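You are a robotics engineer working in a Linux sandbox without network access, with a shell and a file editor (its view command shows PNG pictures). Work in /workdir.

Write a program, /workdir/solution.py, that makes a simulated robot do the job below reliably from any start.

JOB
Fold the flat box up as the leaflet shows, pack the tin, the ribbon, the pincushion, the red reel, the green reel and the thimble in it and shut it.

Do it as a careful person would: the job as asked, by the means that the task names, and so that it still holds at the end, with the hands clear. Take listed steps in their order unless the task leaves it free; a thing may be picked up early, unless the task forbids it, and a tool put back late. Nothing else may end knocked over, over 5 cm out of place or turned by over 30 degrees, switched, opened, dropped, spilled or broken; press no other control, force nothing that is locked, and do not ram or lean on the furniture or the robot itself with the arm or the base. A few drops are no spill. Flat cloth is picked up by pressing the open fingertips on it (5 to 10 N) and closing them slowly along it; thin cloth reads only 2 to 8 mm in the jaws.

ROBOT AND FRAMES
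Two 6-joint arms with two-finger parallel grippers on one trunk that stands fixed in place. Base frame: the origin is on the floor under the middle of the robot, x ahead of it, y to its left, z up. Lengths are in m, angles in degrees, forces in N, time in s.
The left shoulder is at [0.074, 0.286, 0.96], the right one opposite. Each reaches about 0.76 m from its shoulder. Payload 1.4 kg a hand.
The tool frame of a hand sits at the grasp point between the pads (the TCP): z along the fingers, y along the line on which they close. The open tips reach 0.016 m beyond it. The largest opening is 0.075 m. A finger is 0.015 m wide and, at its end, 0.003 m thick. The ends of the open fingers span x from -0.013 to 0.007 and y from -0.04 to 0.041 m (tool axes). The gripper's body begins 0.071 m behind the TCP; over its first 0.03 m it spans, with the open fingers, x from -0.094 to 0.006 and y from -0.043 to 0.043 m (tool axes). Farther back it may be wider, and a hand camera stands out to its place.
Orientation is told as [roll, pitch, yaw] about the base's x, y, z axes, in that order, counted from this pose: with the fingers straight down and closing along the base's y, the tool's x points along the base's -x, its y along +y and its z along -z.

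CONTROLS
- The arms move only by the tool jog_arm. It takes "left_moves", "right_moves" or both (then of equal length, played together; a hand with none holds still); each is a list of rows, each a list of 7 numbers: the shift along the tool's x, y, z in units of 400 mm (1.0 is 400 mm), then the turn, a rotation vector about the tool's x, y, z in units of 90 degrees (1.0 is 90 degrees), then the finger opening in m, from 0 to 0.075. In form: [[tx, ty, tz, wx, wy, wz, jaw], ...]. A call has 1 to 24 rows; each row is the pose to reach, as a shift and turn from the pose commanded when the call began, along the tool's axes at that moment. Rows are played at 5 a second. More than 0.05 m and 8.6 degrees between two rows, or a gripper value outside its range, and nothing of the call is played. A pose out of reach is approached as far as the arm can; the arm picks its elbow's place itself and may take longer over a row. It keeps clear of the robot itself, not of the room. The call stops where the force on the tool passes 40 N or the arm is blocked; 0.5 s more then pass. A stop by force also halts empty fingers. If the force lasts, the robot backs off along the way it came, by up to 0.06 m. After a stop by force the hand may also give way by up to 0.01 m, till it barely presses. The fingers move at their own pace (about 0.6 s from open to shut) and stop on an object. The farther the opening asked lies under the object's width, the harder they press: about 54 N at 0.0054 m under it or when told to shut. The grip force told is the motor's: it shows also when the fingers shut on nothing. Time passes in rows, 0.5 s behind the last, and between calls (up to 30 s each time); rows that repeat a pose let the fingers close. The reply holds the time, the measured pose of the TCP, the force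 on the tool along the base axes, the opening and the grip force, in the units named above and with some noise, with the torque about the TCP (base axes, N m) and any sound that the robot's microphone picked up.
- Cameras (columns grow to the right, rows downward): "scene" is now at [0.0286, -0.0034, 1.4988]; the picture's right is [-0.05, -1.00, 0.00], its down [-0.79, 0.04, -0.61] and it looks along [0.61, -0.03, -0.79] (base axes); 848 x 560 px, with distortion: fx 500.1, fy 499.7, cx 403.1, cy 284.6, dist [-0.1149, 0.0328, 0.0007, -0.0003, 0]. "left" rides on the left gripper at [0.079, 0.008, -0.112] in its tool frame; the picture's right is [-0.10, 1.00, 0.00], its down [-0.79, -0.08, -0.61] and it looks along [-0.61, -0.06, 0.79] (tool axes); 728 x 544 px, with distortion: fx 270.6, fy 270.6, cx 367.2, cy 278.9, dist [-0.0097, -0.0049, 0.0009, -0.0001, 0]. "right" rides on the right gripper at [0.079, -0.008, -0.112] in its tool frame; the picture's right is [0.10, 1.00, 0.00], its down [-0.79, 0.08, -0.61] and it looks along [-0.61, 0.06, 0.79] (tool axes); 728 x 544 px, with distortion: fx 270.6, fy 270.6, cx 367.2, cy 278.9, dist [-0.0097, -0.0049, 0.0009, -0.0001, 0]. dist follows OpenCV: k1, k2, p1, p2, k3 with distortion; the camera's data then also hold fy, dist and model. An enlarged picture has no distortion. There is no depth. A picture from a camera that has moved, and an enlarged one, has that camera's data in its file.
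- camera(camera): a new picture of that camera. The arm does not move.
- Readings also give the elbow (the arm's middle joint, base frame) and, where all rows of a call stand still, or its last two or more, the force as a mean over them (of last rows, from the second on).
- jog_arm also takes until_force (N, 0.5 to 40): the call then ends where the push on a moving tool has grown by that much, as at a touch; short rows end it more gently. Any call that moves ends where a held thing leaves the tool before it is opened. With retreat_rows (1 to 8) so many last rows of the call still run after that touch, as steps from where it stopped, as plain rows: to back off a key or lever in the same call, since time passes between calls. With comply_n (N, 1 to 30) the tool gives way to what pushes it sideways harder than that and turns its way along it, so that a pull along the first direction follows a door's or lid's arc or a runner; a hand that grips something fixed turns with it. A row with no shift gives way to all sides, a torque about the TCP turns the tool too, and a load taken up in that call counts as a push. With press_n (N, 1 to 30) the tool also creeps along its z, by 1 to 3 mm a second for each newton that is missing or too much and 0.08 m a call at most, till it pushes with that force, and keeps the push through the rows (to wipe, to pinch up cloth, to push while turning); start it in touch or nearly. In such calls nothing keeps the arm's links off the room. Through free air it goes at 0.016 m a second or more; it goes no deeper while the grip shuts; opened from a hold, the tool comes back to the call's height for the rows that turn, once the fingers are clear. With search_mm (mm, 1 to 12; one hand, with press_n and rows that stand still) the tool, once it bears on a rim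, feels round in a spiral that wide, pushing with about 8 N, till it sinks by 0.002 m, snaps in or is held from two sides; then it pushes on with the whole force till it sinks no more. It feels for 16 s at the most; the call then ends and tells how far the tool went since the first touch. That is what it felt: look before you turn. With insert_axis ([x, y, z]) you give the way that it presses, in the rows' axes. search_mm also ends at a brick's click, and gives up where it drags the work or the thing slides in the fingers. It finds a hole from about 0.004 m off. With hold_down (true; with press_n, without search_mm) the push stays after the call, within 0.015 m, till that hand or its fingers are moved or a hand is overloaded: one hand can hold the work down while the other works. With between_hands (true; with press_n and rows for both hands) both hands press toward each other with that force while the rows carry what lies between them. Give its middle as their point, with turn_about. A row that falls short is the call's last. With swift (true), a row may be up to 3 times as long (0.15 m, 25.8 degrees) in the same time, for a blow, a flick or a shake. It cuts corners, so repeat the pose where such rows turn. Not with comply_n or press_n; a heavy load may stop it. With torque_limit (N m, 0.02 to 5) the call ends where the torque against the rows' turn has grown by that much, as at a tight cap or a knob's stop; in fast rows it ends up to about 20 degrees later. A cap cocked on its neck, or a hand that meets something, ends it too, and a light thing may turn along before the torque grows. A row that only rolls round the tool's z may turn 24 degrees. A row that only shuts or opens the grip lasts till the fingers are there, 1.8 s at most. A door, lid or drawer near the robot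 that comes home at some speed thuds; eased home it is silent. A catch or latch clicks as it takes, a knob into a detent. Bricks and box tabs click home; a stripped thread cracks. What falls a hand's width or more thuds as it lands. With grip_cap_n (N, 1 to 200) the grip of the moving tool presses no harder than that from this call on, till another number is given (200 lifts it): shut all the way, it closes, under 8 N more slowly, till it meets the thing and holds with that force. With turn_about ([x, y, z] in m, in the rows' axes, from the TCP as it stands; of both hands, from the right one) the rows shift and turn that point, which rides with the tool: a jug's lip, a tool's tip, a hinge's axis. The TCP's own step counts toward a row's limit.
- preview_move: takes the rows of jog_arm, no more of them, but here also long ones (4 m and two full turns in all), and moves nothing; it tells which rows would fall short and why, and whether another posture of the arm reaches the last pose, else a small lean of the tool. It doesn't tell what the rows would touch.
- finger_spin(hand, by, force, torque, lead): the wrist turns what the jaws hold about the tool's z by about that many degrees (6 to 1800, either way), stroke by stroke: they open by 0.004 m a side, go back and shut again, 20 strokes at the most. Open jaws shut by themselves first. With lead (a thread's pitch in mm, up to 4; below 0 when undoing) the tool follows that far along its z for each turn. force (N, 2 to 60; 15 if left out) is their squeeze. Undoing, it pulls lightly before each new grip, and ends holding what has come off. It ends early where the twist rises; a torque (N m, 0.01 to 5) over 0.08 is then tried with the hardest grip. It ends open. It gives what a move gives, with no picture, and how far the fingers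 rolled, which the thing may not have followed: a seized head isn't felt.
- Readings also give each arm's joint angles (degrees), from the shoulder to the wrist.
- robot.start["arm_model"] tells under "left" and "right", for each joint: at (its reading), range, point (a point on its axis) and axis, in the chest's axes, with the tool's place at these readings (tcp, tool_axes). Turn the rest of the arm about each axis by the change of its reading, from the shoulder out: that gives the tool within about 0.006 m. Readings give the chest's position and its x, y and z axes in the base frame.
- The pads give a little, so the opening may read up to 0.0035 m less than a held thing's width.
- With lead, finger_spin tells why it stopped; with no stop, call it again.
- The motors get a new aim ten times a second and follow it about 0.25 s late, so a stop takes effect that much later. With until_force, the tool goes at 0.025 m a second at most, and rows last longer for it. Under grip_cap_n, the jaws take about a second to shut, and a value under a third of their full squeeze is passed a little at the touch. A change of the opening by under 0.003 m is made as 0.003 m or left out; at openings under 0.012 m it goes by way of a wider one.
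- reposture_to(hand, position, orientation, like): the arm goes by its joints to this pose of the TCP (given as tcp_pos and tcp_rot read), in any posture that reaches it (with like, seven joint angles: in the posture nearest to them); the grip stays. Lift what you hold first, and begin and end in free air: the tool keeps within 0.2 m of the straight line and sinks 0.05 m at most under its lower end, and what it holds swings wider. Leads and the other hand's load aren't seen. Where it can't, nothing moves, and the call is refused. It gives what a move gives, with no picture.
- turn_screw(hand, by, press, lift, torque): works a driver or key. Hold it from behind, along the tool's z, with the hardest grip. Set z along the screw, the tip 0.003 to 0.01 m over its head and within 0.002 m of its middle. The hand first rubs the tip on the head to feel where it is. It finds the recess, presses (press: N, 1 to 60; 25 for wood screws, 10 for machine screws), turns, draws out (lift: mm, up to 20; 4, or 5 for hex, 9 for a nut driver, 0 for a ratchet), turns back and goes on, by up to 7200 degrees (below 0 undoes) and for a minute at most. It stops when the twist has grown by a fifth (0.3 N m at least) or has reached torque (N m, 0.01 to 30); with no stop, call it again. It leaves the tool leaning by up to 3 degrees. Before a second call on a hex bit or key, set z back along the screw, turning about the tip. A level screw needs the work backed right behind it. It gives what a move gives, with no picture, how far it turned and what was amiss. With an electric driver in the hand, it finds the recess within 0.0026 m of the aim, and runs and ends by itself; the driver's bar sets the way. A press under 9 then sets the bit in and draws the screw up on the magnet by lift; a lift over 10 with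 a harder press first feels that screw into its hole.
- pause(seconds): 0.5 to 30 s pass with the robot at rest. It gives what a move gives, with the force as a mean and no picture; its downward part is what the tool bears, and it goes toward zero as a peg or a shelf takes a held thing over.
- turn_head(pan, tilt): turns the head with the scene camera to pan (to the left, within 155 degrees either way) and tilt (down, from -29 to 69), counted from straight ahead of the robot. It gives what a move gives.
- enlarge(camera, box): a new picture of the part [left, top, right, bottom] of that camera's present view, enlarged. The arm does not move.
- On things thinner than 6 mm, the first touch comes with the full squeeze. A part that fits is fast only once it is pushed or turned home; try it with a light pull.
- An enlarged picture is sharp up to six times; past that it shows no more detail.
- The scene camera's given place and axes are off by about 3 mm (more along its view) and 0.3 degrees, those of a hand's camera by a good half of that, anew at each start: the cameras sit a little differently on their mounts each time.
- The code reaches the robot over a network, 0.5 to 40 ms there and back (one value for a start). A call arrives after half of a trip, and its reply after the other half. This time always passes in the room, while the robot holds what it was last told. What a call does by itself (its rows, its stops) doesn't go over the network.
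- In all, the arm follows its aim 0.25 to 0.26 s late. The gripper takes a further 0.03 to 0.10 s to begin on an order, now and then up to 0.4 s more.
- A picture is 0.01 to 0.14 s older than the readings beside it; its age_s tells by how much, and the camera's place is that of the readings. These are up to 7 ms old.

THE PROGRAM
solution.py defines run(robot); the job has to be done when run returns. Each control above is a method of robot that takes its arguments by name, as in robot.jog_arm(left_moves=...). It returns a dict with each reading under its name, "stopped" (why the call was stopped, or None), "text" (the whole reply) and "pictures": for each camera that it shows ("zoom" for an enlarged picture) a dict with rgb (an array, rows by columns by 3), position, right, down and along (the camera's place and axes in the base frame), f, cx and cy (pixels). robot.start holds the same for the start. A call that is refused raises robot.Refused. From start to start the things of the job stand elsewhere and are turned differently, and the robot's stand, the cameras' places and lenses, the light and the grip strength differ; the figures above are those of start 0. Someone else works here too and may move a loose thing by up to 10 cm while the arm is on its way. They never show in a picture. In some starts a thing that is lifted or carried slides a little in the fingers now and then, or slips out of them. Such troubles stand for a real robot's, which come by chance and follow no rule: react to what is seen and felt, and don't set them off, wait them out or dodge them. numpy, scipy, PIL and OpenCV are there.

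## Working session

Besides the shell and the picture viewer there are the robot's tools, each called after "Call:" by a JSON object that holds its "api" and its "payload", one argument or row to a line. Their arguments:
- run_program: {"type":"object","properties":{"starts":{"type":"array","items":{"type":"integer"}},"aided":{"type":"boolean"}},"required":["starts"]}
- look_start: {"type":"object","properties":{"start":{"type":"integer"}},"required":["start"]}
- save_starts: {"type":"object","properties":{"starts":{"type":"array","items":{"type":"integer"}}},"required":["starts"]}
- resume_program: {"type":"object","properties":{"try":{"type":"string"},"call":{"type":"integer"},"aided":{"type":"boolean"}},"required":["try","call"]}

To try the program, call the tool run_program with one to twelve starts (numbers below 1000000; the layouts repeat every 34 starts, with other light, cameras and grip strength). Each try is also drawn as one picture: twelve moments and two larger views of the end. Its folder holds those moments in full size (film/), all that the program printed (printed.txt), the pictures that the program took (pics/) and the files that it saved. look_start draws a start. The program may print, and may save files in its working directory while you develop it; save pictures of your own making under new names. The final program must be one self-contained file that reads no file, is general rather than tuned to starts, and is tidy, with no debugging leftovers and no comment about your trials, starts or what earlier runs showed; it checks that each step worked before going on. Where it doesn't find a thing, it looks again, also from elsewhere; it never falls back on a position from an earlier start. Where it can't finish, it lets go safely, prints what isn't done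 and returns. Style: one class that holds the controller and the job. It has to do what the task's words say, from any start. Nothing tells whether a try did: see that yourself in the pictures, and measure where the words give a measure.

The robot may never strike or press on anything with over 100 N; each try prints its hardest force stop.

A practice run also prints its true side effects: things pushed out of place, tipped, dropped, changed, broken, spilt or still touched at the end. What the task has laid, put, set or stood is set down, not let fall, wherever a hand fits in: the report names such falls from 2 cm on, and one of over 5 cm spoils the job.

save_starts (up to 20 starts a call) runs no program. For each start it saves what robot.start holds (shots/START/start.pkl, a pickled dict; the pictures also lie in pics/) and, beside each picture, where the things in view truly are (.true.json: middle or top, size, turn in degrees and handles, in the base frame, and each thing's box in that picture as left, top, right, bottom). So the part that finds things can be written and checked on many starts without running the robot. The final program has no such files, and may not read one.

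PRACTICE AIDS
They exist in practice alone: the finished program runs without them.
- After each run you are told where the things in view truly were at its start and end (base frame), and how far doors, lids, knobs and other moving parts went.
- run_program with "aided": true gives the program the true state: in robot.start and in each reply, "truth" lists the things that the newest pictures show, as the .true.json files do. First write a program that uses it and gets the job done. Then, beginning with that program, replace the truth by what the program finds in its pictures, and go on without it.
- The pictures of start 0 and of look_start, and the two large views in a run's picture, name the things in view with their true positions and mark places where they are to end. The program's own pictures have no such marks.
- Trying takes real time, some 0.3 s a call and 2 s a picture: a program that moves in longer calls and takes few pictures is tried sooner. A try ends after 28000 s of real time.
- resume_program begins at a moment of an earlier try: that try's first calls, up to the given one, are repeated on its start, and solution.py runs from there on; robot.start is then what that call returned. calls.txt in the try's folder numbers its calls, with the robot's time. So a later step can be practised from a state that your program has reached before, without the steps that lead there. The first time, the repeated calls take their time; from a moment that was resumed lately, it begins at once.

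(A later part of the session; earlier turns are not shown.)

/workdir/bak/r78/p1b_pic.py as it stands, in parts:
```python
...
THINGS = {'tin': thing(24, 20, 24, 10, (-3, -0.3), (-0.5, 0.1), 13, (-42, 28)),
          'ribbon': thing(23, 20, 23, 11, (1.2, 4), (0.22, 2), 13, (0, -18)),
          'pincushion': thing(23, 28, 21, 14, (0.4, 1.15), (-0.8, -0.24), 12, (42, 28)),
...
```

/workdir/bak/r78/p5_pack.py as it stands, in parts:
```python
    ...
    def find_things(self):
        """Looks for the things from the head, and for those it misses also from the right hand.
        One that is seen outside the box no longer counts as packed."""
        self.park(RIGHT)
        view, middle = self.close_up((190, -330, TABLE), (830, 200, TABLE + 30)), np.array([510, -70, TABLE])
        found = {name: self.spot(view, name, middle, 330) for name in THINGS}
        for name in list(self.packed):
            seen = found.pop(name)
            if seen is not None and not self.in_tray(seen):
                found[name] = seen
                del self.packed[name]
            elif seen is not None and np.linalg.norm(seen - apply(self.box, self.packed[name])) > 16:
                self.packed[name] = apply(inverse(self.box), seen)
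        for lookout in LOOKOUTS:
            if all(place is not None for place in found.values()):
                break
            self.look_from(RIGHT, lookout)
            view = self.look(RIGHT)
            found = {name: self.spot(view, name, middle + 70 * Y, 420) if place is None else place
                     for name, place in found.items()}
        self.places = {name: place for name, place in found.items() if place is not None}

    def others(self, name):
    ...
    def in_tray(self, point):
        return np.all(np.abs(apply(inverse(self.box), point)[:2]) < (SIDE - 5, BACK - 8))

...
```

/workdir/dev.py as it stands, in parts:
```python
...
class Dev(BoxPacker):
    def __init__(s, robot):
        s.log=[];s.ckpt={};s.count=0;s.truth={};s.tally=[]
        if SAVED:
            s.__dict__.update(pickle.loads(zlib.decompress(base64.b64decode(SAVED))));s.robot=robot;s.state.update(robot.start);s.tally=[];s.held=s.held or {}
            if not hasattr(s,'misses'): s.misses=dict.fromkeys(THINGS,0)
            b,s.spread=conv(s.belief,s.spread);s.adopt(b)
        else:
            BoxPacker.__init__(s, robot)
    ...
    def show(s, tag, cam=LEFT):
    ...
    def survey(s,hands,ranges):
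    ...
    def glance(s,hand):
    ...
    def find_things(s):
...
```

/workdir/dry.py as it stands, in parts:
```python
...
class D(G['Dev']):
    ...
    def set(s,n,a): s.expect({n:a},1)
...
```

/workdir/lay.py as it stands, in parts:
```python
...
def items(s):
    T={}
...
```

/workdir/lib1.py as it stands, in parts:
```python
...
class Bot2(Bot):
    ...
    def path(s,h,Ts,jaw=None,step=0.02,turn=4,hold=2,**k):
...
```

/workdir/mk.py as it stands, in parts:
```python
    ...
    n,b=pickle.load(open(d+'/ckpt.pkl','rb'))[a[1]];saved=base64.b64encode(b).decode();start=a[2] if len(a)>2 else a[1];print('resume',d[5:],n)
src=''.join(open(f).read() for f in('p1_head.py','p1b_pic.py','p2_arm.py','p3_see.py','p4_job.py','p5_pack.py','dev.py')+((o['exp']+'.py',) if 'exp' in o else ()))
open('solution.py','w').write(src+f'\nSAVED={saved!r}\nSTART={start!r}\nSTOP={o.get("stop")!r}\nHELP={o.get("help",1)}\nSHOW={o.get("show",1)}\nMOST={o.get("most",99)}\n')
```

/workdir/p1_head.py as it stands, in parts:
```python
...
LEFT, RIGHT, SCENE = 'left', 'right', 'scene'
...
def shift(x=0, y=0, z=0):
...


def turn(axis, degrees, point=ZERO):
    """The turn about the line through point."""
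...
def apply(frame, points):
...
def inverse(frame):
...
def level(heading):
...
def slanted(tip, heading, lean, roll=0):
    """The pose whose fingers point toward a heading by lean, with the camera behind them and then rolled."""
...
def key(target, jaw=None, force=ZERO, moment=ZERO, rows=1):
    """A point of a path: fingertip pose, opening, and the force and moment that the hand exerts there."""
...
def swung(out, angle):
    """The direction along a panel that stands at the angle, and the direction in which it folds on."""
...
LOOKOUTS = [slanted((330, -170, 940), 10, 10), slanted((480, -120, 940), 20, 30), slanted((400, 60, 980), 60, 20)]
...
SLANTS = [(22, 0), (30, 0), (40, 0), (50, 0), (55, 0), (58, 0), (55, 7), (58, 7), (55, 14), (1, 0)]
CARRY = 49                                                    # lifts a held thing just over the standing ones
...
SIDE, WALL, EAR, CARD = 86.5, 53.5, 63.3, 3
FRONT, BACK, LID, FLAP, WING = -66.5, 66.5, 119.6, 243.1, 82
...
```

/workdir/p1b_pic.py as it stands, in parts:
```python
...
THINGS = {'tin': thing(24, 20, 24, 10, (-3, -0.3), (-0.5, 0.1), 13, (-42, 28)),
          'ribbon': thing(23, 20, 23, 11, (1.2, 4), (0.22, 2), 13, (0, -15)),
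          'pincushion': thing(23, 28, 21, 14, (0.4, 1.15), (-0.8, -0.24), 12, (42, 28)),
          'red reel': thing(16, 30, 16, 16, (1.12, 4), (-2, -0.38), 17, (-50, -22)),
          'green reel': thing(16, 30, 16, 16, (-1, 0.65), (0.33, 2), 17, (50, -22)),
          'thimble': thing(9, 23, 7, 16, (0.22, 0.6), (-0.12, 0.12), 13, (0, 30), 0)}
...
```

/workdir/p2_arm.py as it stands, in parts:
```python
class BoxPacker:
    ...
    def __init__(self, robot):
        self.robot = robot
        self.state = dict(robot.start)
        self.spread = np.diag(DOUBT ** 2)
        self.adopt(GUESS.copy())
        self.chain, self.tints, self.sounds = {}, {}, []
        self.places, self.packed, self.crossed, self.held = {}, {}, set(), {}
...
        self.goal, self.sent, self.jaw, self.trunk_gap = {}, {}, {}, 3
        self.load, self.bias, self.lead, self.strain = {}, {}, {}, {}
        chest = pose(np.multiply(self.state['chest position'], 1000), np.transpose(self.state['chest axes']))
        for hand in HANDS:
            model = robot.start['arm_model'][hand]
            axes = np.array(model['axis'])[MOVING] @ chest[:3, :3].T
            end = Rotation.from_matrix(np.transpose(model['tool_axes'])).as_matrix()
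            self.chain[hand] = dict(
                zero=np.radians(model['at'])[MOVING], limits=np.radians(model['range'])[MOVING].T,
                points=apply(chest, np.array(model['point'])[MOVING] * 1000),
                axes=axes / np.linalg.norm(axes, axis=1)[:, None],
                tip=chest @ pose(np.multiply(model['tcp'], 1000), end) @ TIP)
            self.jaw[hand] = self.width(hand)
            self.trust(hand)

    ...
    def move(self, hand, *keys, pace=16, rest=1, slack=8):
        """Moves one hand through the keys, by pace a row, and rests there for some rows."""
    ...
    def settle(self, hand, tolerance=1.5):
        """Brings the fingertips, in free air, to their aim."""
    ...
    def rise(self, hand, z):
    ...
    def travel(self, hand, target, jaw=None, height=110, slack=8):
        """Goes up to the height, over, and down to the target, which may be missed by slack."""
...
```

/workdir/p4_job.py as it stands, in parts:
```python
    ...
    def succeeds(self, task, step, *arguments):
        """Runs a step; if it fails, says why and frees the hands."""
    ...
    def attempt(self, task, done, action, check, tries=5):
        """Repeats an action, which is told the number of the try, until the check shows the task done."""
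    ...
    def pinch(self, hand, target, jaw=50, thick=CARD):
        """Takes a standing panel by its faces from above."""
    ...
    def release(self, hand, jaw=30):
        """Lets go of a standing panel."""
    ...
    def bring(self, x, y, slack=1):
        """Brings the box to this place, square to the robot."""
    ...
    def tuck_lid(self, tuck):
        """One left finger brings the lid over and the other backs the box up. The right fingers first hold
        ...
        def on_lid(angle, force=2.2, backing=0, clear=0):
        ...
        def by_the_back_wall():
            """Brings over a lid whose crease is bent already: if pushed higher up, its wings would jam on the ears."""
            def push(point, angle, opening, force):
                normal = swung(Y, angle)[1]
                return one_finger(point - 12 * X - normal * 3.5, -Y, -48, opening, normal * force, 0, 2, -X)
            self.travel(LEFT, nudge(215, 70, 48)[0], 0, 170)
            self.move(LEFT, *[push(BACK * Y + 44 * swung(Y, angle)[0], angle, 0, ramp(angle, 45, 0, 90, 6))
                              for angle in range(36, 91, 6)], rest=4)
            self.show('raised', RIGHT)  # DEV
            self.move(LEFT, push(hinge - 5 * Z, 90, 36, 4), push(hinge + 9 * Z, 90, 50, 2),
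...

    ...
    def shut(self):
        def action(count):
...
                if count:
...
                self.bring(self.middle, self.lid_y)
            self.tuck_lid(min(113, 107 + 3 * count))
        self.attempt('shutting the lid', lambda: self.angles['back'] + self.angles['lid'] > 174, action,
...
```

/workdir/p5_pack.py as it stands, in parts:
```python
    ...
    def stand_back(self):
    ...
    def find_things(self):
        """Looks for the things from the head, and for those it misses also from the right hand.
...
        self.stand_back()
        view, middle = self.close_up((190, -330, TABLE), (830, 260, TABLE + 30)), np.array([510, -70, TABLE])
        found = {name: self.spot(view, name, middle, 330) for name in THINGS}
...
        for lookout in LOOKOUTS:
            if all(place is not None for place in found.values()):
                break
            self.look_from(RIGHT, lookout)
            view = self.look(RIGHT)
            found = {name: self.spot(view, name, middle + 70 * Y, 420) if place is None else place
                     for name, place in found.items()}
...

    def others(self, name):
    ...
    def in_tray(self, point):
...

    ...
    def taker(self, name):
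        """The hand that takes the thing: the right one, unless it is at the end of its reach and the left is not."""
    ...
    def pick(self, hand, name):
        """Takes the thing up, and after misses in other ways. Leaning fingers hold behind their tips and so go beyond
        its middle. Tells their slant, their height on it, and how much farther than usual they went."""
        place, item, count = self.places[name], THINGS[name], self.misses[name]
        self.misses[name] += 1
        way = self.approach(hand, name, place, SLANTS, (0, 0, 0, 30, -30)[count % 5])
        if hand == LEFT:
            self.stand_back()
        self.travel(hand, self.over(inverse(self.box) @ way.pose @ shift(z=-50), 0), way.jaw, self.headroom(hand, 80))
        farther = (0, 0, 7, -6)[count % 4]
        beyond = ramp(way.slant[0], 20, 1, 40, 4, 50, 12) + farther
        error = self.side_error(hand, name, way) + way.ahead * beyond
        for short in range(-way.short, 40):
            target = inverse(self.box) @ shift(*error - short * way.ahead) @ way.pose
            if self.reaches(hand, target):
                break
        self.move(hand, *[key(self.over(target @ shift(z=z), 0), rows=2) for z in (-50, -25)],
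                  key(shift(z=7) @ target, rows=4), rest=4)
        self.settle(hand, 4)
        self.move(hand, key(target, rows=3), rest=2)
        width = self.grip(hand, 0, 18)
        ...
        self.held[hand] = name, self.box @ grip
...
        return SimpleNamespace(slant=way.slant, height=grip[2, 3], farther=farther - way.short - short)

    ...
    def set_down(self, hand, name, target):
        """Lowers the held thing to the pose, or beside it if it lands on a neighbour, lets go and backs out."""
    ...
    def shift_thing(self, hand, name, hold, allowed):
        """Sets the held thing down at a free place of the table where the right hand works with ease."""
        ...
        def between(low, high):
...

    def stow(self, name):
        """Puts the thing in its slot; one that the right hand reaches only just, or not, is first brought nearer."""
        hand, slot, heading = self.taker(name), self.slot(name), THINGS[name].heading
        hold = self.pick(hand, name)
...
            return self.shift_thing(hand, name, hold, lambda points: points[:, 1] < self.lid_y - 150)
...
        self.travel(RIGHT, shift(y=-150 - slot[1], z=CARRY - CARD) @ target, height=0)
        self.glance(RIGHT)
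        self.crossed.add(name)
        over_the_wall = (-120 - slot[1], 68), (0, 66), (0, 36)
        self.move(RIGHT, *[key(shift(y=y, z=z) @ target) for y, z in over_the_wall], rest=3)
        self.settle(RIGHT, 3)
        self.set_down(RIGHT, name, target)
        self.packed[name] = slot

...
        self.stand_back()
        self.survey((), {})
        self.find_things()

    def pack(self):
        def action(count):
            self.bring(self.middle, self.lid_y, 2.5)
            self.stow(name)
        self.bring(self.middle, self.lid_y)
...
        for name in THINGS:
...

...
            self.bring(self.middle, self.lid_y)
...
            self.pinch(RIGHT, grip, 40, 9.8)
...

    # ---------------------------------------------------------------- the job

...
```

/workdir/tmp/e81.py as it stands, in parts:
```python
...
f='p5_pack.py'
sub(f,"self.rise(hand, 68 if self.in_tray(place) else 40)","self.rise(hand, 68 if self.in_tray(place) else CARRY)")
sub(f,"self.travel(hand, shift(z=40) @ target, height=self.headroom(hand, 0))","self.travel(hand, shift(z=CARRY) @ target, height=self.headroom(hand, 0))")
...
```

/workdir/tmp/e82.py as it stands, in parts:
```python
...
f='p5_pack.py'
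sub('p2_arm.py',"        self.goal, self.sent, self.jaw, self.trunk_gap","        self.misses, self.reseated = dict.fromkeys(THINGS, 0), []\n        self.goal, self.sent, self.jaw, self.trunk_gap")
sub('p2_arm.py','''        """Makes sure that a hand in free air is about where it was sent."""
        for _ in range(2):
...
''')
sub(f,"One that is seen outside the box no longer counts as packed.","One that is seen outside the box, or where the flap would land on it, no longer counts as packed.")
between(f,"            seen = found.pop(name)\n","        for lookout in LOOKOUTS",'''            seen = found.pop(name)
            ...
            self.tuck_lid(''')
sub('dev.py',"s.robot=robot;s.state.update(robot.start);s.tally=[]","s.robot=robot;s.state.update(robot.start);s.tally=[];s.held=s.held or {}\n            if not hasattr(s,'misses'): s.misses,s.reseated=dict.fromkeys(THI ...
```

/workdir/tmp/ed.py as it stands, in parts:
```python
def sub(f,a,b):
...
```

```bash
cd /workdir
cat > tmp/e84.py <<'E'
import sys;sys.path.insert(0,'tmp')
from ed import *
f='p5_pack.py';g='p4_job.py'
sub('p2_arm.py',"        self.misses, self.reseated = dict.fromkeys(THINGS, 0), []\n","        self.misses = dict.fromkeys(THINGS, 0)\n")
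sub('p1b_pic.py',"13, (0, -18)),","13, (0, -15)),")
sub(f,"One that is seen outside the box, or where the flap would land on it, no longer counts as packed.","One that went over the wall lies in the box unless it is seen outside.")
between(f,"        for name in list(self.packed):\n","        for lookout in LOOKOUTS",'''        for name in self.crossed:
            if found[name] is not None and self.in_tray(found[name]):
                self.packed[name] = apply(inverse(self.box), found.pop(name))
            elif found[name] is not None:
                self.packed.pop(name, None)
            elif name in self.packed:
                del found[name]
''')
sub(f,'''        self.places = {name: place for name, place in found.items() if place is not None}
''','''        self.places = {name: place for name, place in found.items() if place is not None and not self.in_tray(place)}
        for name in self.crossed - set(self.places) - set(self.packed):
            self.packed[name] = THINGS[name].slot
''')
sub(f,'''        return np.all(np.abs(apply(inverse(self.box), point)[:2]) < (SIDE - 5, BACK - 8))''','''        return self.crossed and np.all(np.abs(apply(inverse(self.box), point)[:2]) < (SIDE - 5, BACK - 8))''')
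sub(f,"self.rise(hand, 68 if self.in_tray(place) else CARRY)","self.rise(hand, CARRY)")
between(f,"    def stow(","    # ---------------------------------------------------------------- the job",'''    def stow(self, name):
        """Puts the thing in its slot; one that the right hand reaches only just, or not, is first brought nearer."""
        hand, slot, heading = self.taker(name), self.slot(name), THINGS[name].heading
        hold = self.pick(hand, name)
        if hand == LEFT or hold.slant not in SLANTS[:2]:
            return self.shift_thing(hand, name, hold, lambda points: points[:, 1] < self.lid_y - 150)
        target = slanted(slot + hold.farther * level(heading) + Z * (hold.height + CARD), heading, hold.slant[0])
        self.travel(RIGHT, shift(y=-150 - slot[1], z=CARRY - CARD) @ target, height=0)
        self.glance(RIGHT)
        self.crossed.add(name)
        over_the_wall = (-120 - slot[1], 68), (0, 66), (0, 36)
        self.move(RIGHT, *[key(shift(y=y, z=z) @ target) for y, z in over_the_wall], rest=3)
        self.settle(RIGHT, 3)
        self.set_down(RIGHT, name, target)
        self.packed[name] = slot

    def take_stock(self):
        self.stand_back()
        self.survey((), {})
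        self.find_things()

    def pack(self):
        def action(count):
            self.bring(self.middle, self.lid_y, 2.5)
            self.stow(name)
        self.bring(self.middle, self.lid_y)
        self.take_stock()
        for name in THINGS:
            self.attempt(f'packing the {name}', lambda: name in self.packed, action, self.take_stock, 8)

    def free_the_flaps_way(self):
        """If a thing stands where the flap comes down, tips the tray backward so that it slides away from there."""
        def tip(degrees):
            self.bring(self.middle, self.lid_y)
            grip = slanted((-15, -63, 28), 0, 15)
            self.pinch(RIGHT, grip, 40, 9.8)
            arc = [key(turn(X, -angle, BACK * Y) @ grip) for angle in np.linspace(0, degrees, 12)]
            self.move(RIGHT, *arc, rest=10)
            self.show('tipped', RIGHT)  # DEV
            self.move(RIGHT, *arc[::-1], rest=2)
            self.release(RIGHT)
        for degrees in (30, 36):
            if any(place[1] - THINGS[name].radius < FRONT + 16 for name, place in self.packed.items()):
                self.succeeds('tipping the tray', tip, degrees)
                self.take_stock()

''')
sub(g,'''            if count:
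                self.pack()
            self.bring(self.middle, self.lid_y)
            self.tuck_lid(''','''            if self.angles['back'] + self.angles['lid'] < 130:
                if count:
                    self.take_stock()
                self.free_the_flaps_way()
                self.bring(self.middle, self.lid_y)
            self.tuck_lid(''')
sub(g,"push(hinge + 3 * Z, 110, 50, 3),","push(hinge + 9 * Z, 90, 50, 2),")
sub(g,"*[push(hinge + up * swung(Y, 141)[0], 141, 50 + up / 2, 3.5 - up / 40) for up in (10, 26, 44)],\n                      on_lid(141))","*[push(hinge + up * swung(Y, 137)[0], 137, 50 + up / 2, 2.5) for up in (24, 44)], on_lid(141))")
sub('dev.py',"s.misses,s.reseated=dict.fromkeys(THINGS,0),[]","s.misses=dict.fromkeys(THINGS,0)")
E
python3 tmp/e84.py && awk 'length>120{print FILENAME": "FNR}' p*.py; cat > e7.py <<'E'

_s=Dev.shut
def _shut(s): s.packed['green reel']=np.array([50,-40,0.]);_s(s)
Dev.shut=_shut
E
python3 mk.py help=0 most=6 exp=e7; (python3 dry.py 21 edge=283 leaflet=760 -q -v | grep -E '!!|FAIL|Error|line|end' & python3 dry.py 0 edge=333 leaflet=760 -q -v | grep -E '!!|FAIL|Error|line|end'; wait) | cut -c1-200; head -3 runs/083_start3625/calls.txt; wc -l runs/083_start3625/calls.txt
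```

```text
  pack   !! low 0@898r:pick<stow
  shut   !! card -34@1028l:together<both
end done gr1 | 2 troubles, 1058 calls 46 s
!! tipping the tray: the right hand cannot reach [413.  26. 824.]
!! tipping the tray: the right hand cannot reach [413.  25. 822.]
  ears   !! hands 17@466:succeeds<fold_ear
  shut   !! card -33@1102l:together<both
end done mr1 mr2 | 2 troubles, 1132 calls 60 s
!! tipping the tray: the right hand cannot reach [375.  60. 819.]
!! tipping the tray: the right hand cannot reach [375.  63. 822.]
1 0.8 s reposture_to
2 1.5 s reposture_to
3 1.6 s preview_move
2691 runs/083_start3625/calls.txt
```

```bash
cd /workdir && ls && wc -l p*.py && cat p5_pack.py
```

```text
bak
base.py
cal0.py
dev.py
dry.py
e2.py
e3.py
e4.py
e5.py
e6.py
e7.py
ecal.py
exp.py
fin.py
fold.py
k1.py
lay.py
lib0.py
lib1.py
maps.py
mk.py
mk.sh
model0.py
montage.py
old
p1_head.py
p1b_pic.py
p2_arm.py
p3_see.py
p4_job.py
p5_pack.py
pics
pp.sh
runs
s19.py
s19b.py
shots
solution.py
start0
tmp
tr.py
v.py
vt.py
w.py
  207 p1_head.py
  152 p1b_pic.py
  304 p2_arm.py
  265 p3_see.py
  584 p4_job.py
  305 p5_pack.py
 1817 total

    # ---------------------------------------------------------------- the things

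    def card(self):
        """Points along all edges of the box, in the base frame."""
        return np.vstack([apply(frame, SLABS[name][0]) for name, frame in self.panels().items()])

    def headroom(self, hand, least):
        """How high a hand goes to and from the things: the left one has to pass over the box."""
        return max(least, self.card()[:, 2].max() - TABLE + 40) if hand == LEFT else least

    def stand_back(self):
        for hand in HANDS:
            if np.linalg.norm((self.box @ self.aim(hand) - PARK[hand])[:3, 3]) > 20:
                self.park(hand, self.headroom(hand, 110))

    def find_things(self):
        """Looks for the things from the head, and for those it misses also from the right hand.
        One that went over the wall lies in the box unless it is seen outside."""
        self.stand_back()
        view, middle = self.close_up((190, -330, TABLE), (830, 260, TABLE + 30)), np.array([510, -70, TABLE])
        found = {name: self.spot(view, name, middle, 330) for name in THINGS}
        for name in self.crossed:
            if found[name] is not None and self.in_tray(found[name]):
                self.packed[name] = apply(inverse(self.box), found.pop(name))
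            elif found[name] is not None:
                self.packed.pop(name, None)
            elif name in self.packed:
                del found[name]
        for lookout in LOOKOUTS:
            if all(place is not None for place in found.values()):
                break
            self.look_from(RIGHT, lookout)
            view = self.look(RIGHT)
            found = {name: self.spot(view, name, middle + 70 * Y, 420) if place is None else place
                     for name, place in found.items()}
        self.places = {name: place for name, place in found.items() if place is not None and not self.in_tray(place)}
        for name in self.crossed - set(self.places) - set(self.packed):
            self.packed[name] = THINGS[name].slot

    def others(self, name):
        """All things but this one, each with its place in the base frame."""
        places = {**self.places, **{other: apply(self.box, place) for other, place in self.packed.items()}}
        return [(THINGS[other], place) for other, place in places.items() if other != name]

    def in_tray(self, point):
        return self.crossed and np.all(np.abs(apply(inverse(self.box), point)[:2]) < (SIDE - 5, BACK - 8))

    def distance(self, hand, points):
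        """How far points of the base frame are from the hand's shoulder, as seen from above."""
        return np.linalg.norm((points - self.chain[hand]['points'][0])[..., :2], axis=-1)

    def taker(self, name):
        """The hand that takes the thing: the right one, unless it is at the end of its reach and the left is not."""
        if name not in self.places:
            raise Failed(f'the {name} is not to be seen')
        left, right = [self.distance(hand, self.places[name]) for hand in HANDS]
        return LEFT if right > max(685, left + 15) else RIGHT

    def clearance(self, target, jaw, name):
        """How far a hand at this pose of the base frame stays from the box, the table, the trunk,
        the leaflet and all things but the named one."""
        balls = hand_balls(jaw)
        centres, radii = apply(target, balls[:, :3]), balls[:, 3]
        gaps = [np.linalg.norm(centres[:, None] - self.card(), axis=2).min(1),
                np.where(balls[:, 2] < -30, centres[:, 2] - TABLE, 99)]
        ahead, above, kept = trunk_gaps(target, balls)
        gaps.append(np.hypot(np.maximum(ahead, 0), above) - kept + radii - 8)
        feet = centres - np.outer(centres[:, 2] - TABLE, (0.25, 0, 1))
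        gaps.append(np.linalg.norm(feet[:, None] - self.easel, axis=2).min(1, initial=99) - 10 * (balls[:, 2] < -60))
        for item, place in self.others(name):
            x, y, z = (centres - place).T
            gaps.append(np.hypot(np.maximum(np.hypot(x, y) - item.radius, 0), np.maximum(z - item.height, 0)))
        return (np.min(gaps, axis=0) - radii).min()

    def approach(self, hand, name, place, slants, swerve=0):
        """How the hand best gets round the thing at this place: its pose (base frame), opening and slant.
        It comes from the shoulder, or that many degrees beside that if it can."""
        item, options = THINGS[name], []
        away = (place - self.chain[hand]['points'][0])[:2]
        radial = np.degrees(np.arctan2(away[1], away[0]))
        for lean, short in slants:
            tip = place + Z * max(item.grasp, ramp(lean, 45, 0, 50, 8, 55, 17, 58, 26))
            for heading in radial + np.arange(-120, 121, 10) if tip[2] - place[2] < item.height - 2 else ():
                target = slanted(tip - short * level(heading), heading, lean)
                poses = [target, off_trunk(shift(z=50) @ target), *[off_trunk(target @ shift(z=z)) for z in (-50, -25)]]
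                if all(self.posture(hand, frame)[1] < 3 for frame in poses[:2]):
                    for jaw in (min(OPEN, 2 * item.radius + 30), 2 * item.radius + 16):
                        room = min(self.clearance(frame, jaw, name) for frame in poses)
                        cost = 2 * short + abs(lean - 30) / 4 - jaw / 5
                        cost += abs(heading - radial - swerve) / (4 if swerve else 40)
                        options.append((min(room, 10) + min(room, 3) * 3 - cost, SimpleNamespace(
                            pose=target, jaw=jaw, slant=(lean, 0), ahead=level(heading), short=short, room=room)))
        if not options:
            raise Failed(f'the {name} is out of reach')
        return max(options, key=lambda option: option[0])[1]

    def side_error(self, hand, name, way):
        """How far beside its place the thing stands, as seen from the hand that is about to take it."""
        view, place = self.look(hand), self.places[name]
        seen = self.spot(view, name, place, 130)
        if seen is None:
            return ZERO
        eye = self.eye(view)[0][:3, 3]
        error = (eye + (seen - eye) * ((place - eye) @ way.ahead) / ((seen - eye) @ way.ahead) - place) * (1, 1, 0)
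        if np.linalg.norm(error) > 16 or way.slant[0] <= 40 and abs((seen - place) @ way.ahead) > 26:
            raise Failed(f'the {name} has been moved')
        return error

    def pick(self, hand, name):
        """Takes the thing up, and after misses in other ways. Leaning fingers hold behind their tips and so go beyond
        its middle. Tells their slant, their height on it, and how much farther than usual they went."""
        place, item, count = self.places[name], THINGS[name], self.misses[name]
        self.misses[name] += 1
        way = self.approach(hand, name, place, SLANTS, (0, 0, 0, 30, -30)[count % 5])
        if hand == LEFT:
            self.stand_back()
        self.travel(hand, self.over(inverse(self.box) @ way.pose @ shift(z=-50), 0), way.jaw, self.headroom(hand, 80))
        farther = (0, 0, 7, -6)[count % 4]
        beyond = ramp(way.slant[0], 20, 1, 40, 4, 50, 12) + farther
        error = self.side_error(hand, name, way) + way.ahead * beyond
        for short in range(-way.short, 40):
            target = inverse(self.box) @ shift(*error - short * way.ahead) @ way.pose
            if self.reaches(hand, target):
                break
        self.move(hand, *[key(self.over(target @ shift(z=z), 0), rows=2) for z in (-50, -25)],
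                  key(shift(z=7) @ target, rows=4), rest=4)
        self.settle(hand, 4)
        self.move(hand, key(target, rows=3), rest=2)
        width = self.grip(hand, 0, 18)
        self.show('picked', hand)  # DEV
        least = 2 * item.radius - 5 - max(0, way.short + short - beyond / 2) if count < 3 else item.radius
        if not least < width < 2 * item.radius + 6:
            raise Failed(f'the fingers hold {width:.0f} mm instead of the {name}')
        grip = self.where(hand)
        self.held[hand] = name, self.box @ grip
        self.rise(hand, CARRY)
        return SimpleNamespace(slant=way.slant, height=grip[2, 3], farther=farther - way.short - short)

    def lower(self, hand, target):
        """Lowers the held thing until it stands, and tells how far above the pose that is."""
        self.move(hand, key(shift(z=6) @ target, rows=5), key(target, force=-2.5 * Z, rows=4), rest=3, slack=25)
        return (self.where(hand) - target)[2, 3]

    def set_down(self, hand, name, target):
        """Lowers the held thing to the pose, or beside it if it lands on a neighbour, lets go and backs out."""
        if self.lower(hand, target) > 10 and self.others(name):
            here = self.where(hand)[:3, 3]
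            away = min(((here - apply(inverse(self.box), place)) * (1, 1, 0) for _, place in self.others(name)),
                       key=np.linalg.norm)
            target = shift(*5 * unit(away)) @ target
            self.unload(hand)
            self.move(hand, key(shift(z=28) @ target, rows=4), rest=2, slack=25)
            self.lower(hand, target)
        self.show('set', hand)  # DEV
        width = self.width(hand)
        if width < THINGS[name].radius:
            raise Slipped(f'the {name} has slipped')
        del self.held[hand]
        self.move(hand, key(self.aim(hand), rows=2))
        self.grip(hand, width + 8)
        self.move(hand, key(self.over(self.aim(hand) @ shift(z=-25), 8)), slack=25)
        self.rise(hand, 40)

    def put_back(self, hand):
        """Returns a thing that is still held to where it was taken."""
        name, origin = self.held[hand]
        if self.grip(hand, 0, 18) > THINGS[name].radius:
            self.travel(hand, shift(z=35) @ inverse(self.box) @ origin, height=self.headroom(hand, 75), slack=60)
            self.set_down(hand, name, inverse(self.box) @ origin)
        self.held.pop(hand, None)

    def free_place(self, name, cells, near, enough, least=-np.inf):
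        """Of these points of the base frame, the one nearest to near that is far enough from the other things."""
        gaps = np.min([np.linalg.norm((cells - place)[:, :2], axis=1) - item.radius - THINGS[name].radius
                       for item, place in self.others(name)] + [np.full(len(cells), enough)], axis=0)
        if not np.any(gaps > least):
            raise Failed(f'there is no room for the {name}')
        merit = np.where(gaps > least, gaps * 12 - np.linalg.norm(cells - near, axis=1), -np.inf)
        return np.r_[cells[merit.argmax(), :2], self.box[2, 3]]

    def shift_thing(self, hand, name, hold, allowed):
        """Sets the held thing down at a free place of the table where the right hand works with ease."""
        cells = self.cells[self.room > THINGS[name].radius + 19]
        distance = np.maximum(self.distance(hand, cells), self.distance(RIGHT, cells))
        cells = cells[(cells[:, 0] > 300) & (distance < ramp(hold.slant[0], 0, 450, 30, 590)) & allowed(cells)]
        place = self.free_place(name, cells, self.places[name], 36, 10)
        target = inverse(self.box) @ self.approach(hand, name, place, [hold.slant]).pose
        target[2, 3] = hold.height
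        self.travel(hand, shift(z=CARRY) @ target, height=self.headroom(hand, 0))
        self.set_down(hand, name, target)
        self.misses[name] = 0

    def clear_of_work(self, points, margin=0):
        """Whether things at these points are out of the way of the blank and of the hands that fold it."""
        def between(low, high):
            return (points[..., 0] > low - margin) & (points[..., 0] < high + margin)
        goal = shift(self.far, self.tray_y, self.box[2, 3])
        card = np.vstack([apply(blend(self.box, goal, share), SLABS[name][0][::8])
                          for name in PANELS for share in (0, 0.3, 0.6, 1)])
        limit = np.select([between(self.middle - 110, self.middle + 130), between(self.far - 190, self.inside + 170)],
                          [self.lid_y - 146, self.lid_y - 119], 90)
        off_card = np.linalg.norm(points[..., None, :] - card, axis=-1).min(-1)
        return (points[..., 1] + margin < limit) & (off_card > 42 + margin)

    def make_room(self):
        """Moves aside the things that lie where the box is to be folded or where only the left hand gets them."""
        def in_the_way():
            return [name for name, place in self.places.items()
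                    if (self.taker(name) == LEFT or not self.clear_of_work(place)) and tries[name] < 5]

        def action(count):
            name = min(in_the_way(), key=lambda name: (tries[name], self.places[name][0]))
            hand = self.taker(name)
            tries[name] += 1
            self.shift_thing(hand, name, self.pick(hand, name), lambda points: self.clear_of_work(points, 14))
        tries = dict.fromkeys(THINGS, 0)
        self.find_things()
        self.attempt('making room', lambda: not in_the_way(), action, self.find_things, 5 * len(THINGS))

    def slot(self, name):
        """The thing's place in the box, or the nearest one that the others leave free."""
        item, cells = THINGS[name], grid(ZERO, 60, 2).reshape(-1, 3)
        cells = cells[np.all(np.abs(cells[:, :2] - (0, 4)) <= np.subtract((66, 50), item.radius), axis=1)]
        return apply(inverse(self.box), self.free_place(name, apply(self.box, cells), apply(self.box, item.slot), 5))

    def stow(self, name):
        """Puts the thing in its slot; one that the right hand reaches only just, or not, is first brought nearer."""
        hand, slot, heading = self.taker(name), self.slot(name), THINGS[name].heading
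        hold = self.pick(hand, name)
        if hand == LEFT or hold.slant not in SLANTS[:2]:
            return self.shift_thing(hand, name, hold, lambda points: points[:, 1] < self.lid_y - 150)
        target = slanted(slot + hold.farther * level(heading) + Z * (hold.height + CARD), heading, hold.slant[0])
        self.travel(RIGHT, shift(y=-150 - slot[1], z=CARRY - CARD) @ target, height=0)
        self.glance(RIGHT)
        self.crossed.add(name)
        over_the_wall = (-120 - slot[1], 68), (0, 66), (0, 36)
        self.move(RIGHT, *[key(shift(y=y, z=z) @ target) for y, z in over_the_wall], rest=3)
        self.settle(RIGHT, 3)
        self.set_down(RIGHT, name, target)
        self.packed[name] = slot

    def take_stock(self):
        self.stand_back()
        self.survey((), {})
        self.find_things()

    def pack(self):
        def action(count):
            self.bring(self.middle, self.lid_y, 2.5)
            self.stow(name)
        self.bring(self.middle, self.lid_y)
        self.take_stock()
        for name in THINGS:
            self.attempt(f'packing the {name}', lambda: name in self.packed, action, self.take_stock, 8)

    def free_the_flaps_way(self):
        """If a thing stands where the flap comes down, tips the tray backward so that it slides away from there."""
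        def tip(degrees):
            self.bring(self.middle, self.lid_y)
            grip = slanted((-15, -63, 28), 0, 15)
            self.pinch(RIGHT, grip, 40, 9.8)
            arc = [key(turn(X, -angle, BACK * Y) @ grip) for angle in np.linspace(0, degrees, 12)]
            self.move(RIGHT, *arc, rest=10)
            self.show('tipped', RIGHT)  # DEV
            self.move(RIGHT, *arc[::-1], rest=2)
            self.release(RIGHT)
        for degrees in (30, 36):
            if any(place[1] - THINGS[name].radius < FRONT + 16 for name, place in self.packed.items()):
                self.succeeds('tipping the tray', tip, degrees)
                self.take_stock()

    # ---------------------------------------------------------------- the job

    def steps(self):
        ears = [(across, lengthwise) for lengthwise in (1, -1) for across in (-1, 1)]
        return [('finding the blank', self.get_bearings), ('making room', self.make_room),
                ('placing the blank', lambda: self.bring(self.far, self.tray_y)),
                ('the far side', lambda: self.fold_side(1)), ('the near side', lambda: self.fold_side(-1)),
                ('the ears', lambda: [self.fold_ear(*ear) for ear in ears]), ('the front wall', self.fold_front),
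                ('the far wing', lambda: self.fold_wing(1)), ('the near wing', lambda: self.fold_wing(-1)),
                ('the flap', self.fold_flap), ('the back wall', self.fold_back),
                ('packing', self.pack), ('shutting', self.shut)]

    def work(self):
        """Does the steps in their order, and ends with both hands clear whatever came of them."""
        steps = self.steps()
        try:
            while steps:
                steps[0][1]()
                del steps[0]
        except Exception as trouble:     # whatever went wrong, the hands have to end free
            print(f'{trouble}. Not done: {", ".join(name for name, _ in steps)}.')
            self.let_go()
        for hand in HANDS:
            try:
                self.park(hand, 170)
            except Failed as trouble:
                print(f'parking: {trouble}')
        if not steps:
            print('The box is folded, packed and shut.')


def run(robot):
    BoxPacker(robot).work()
```

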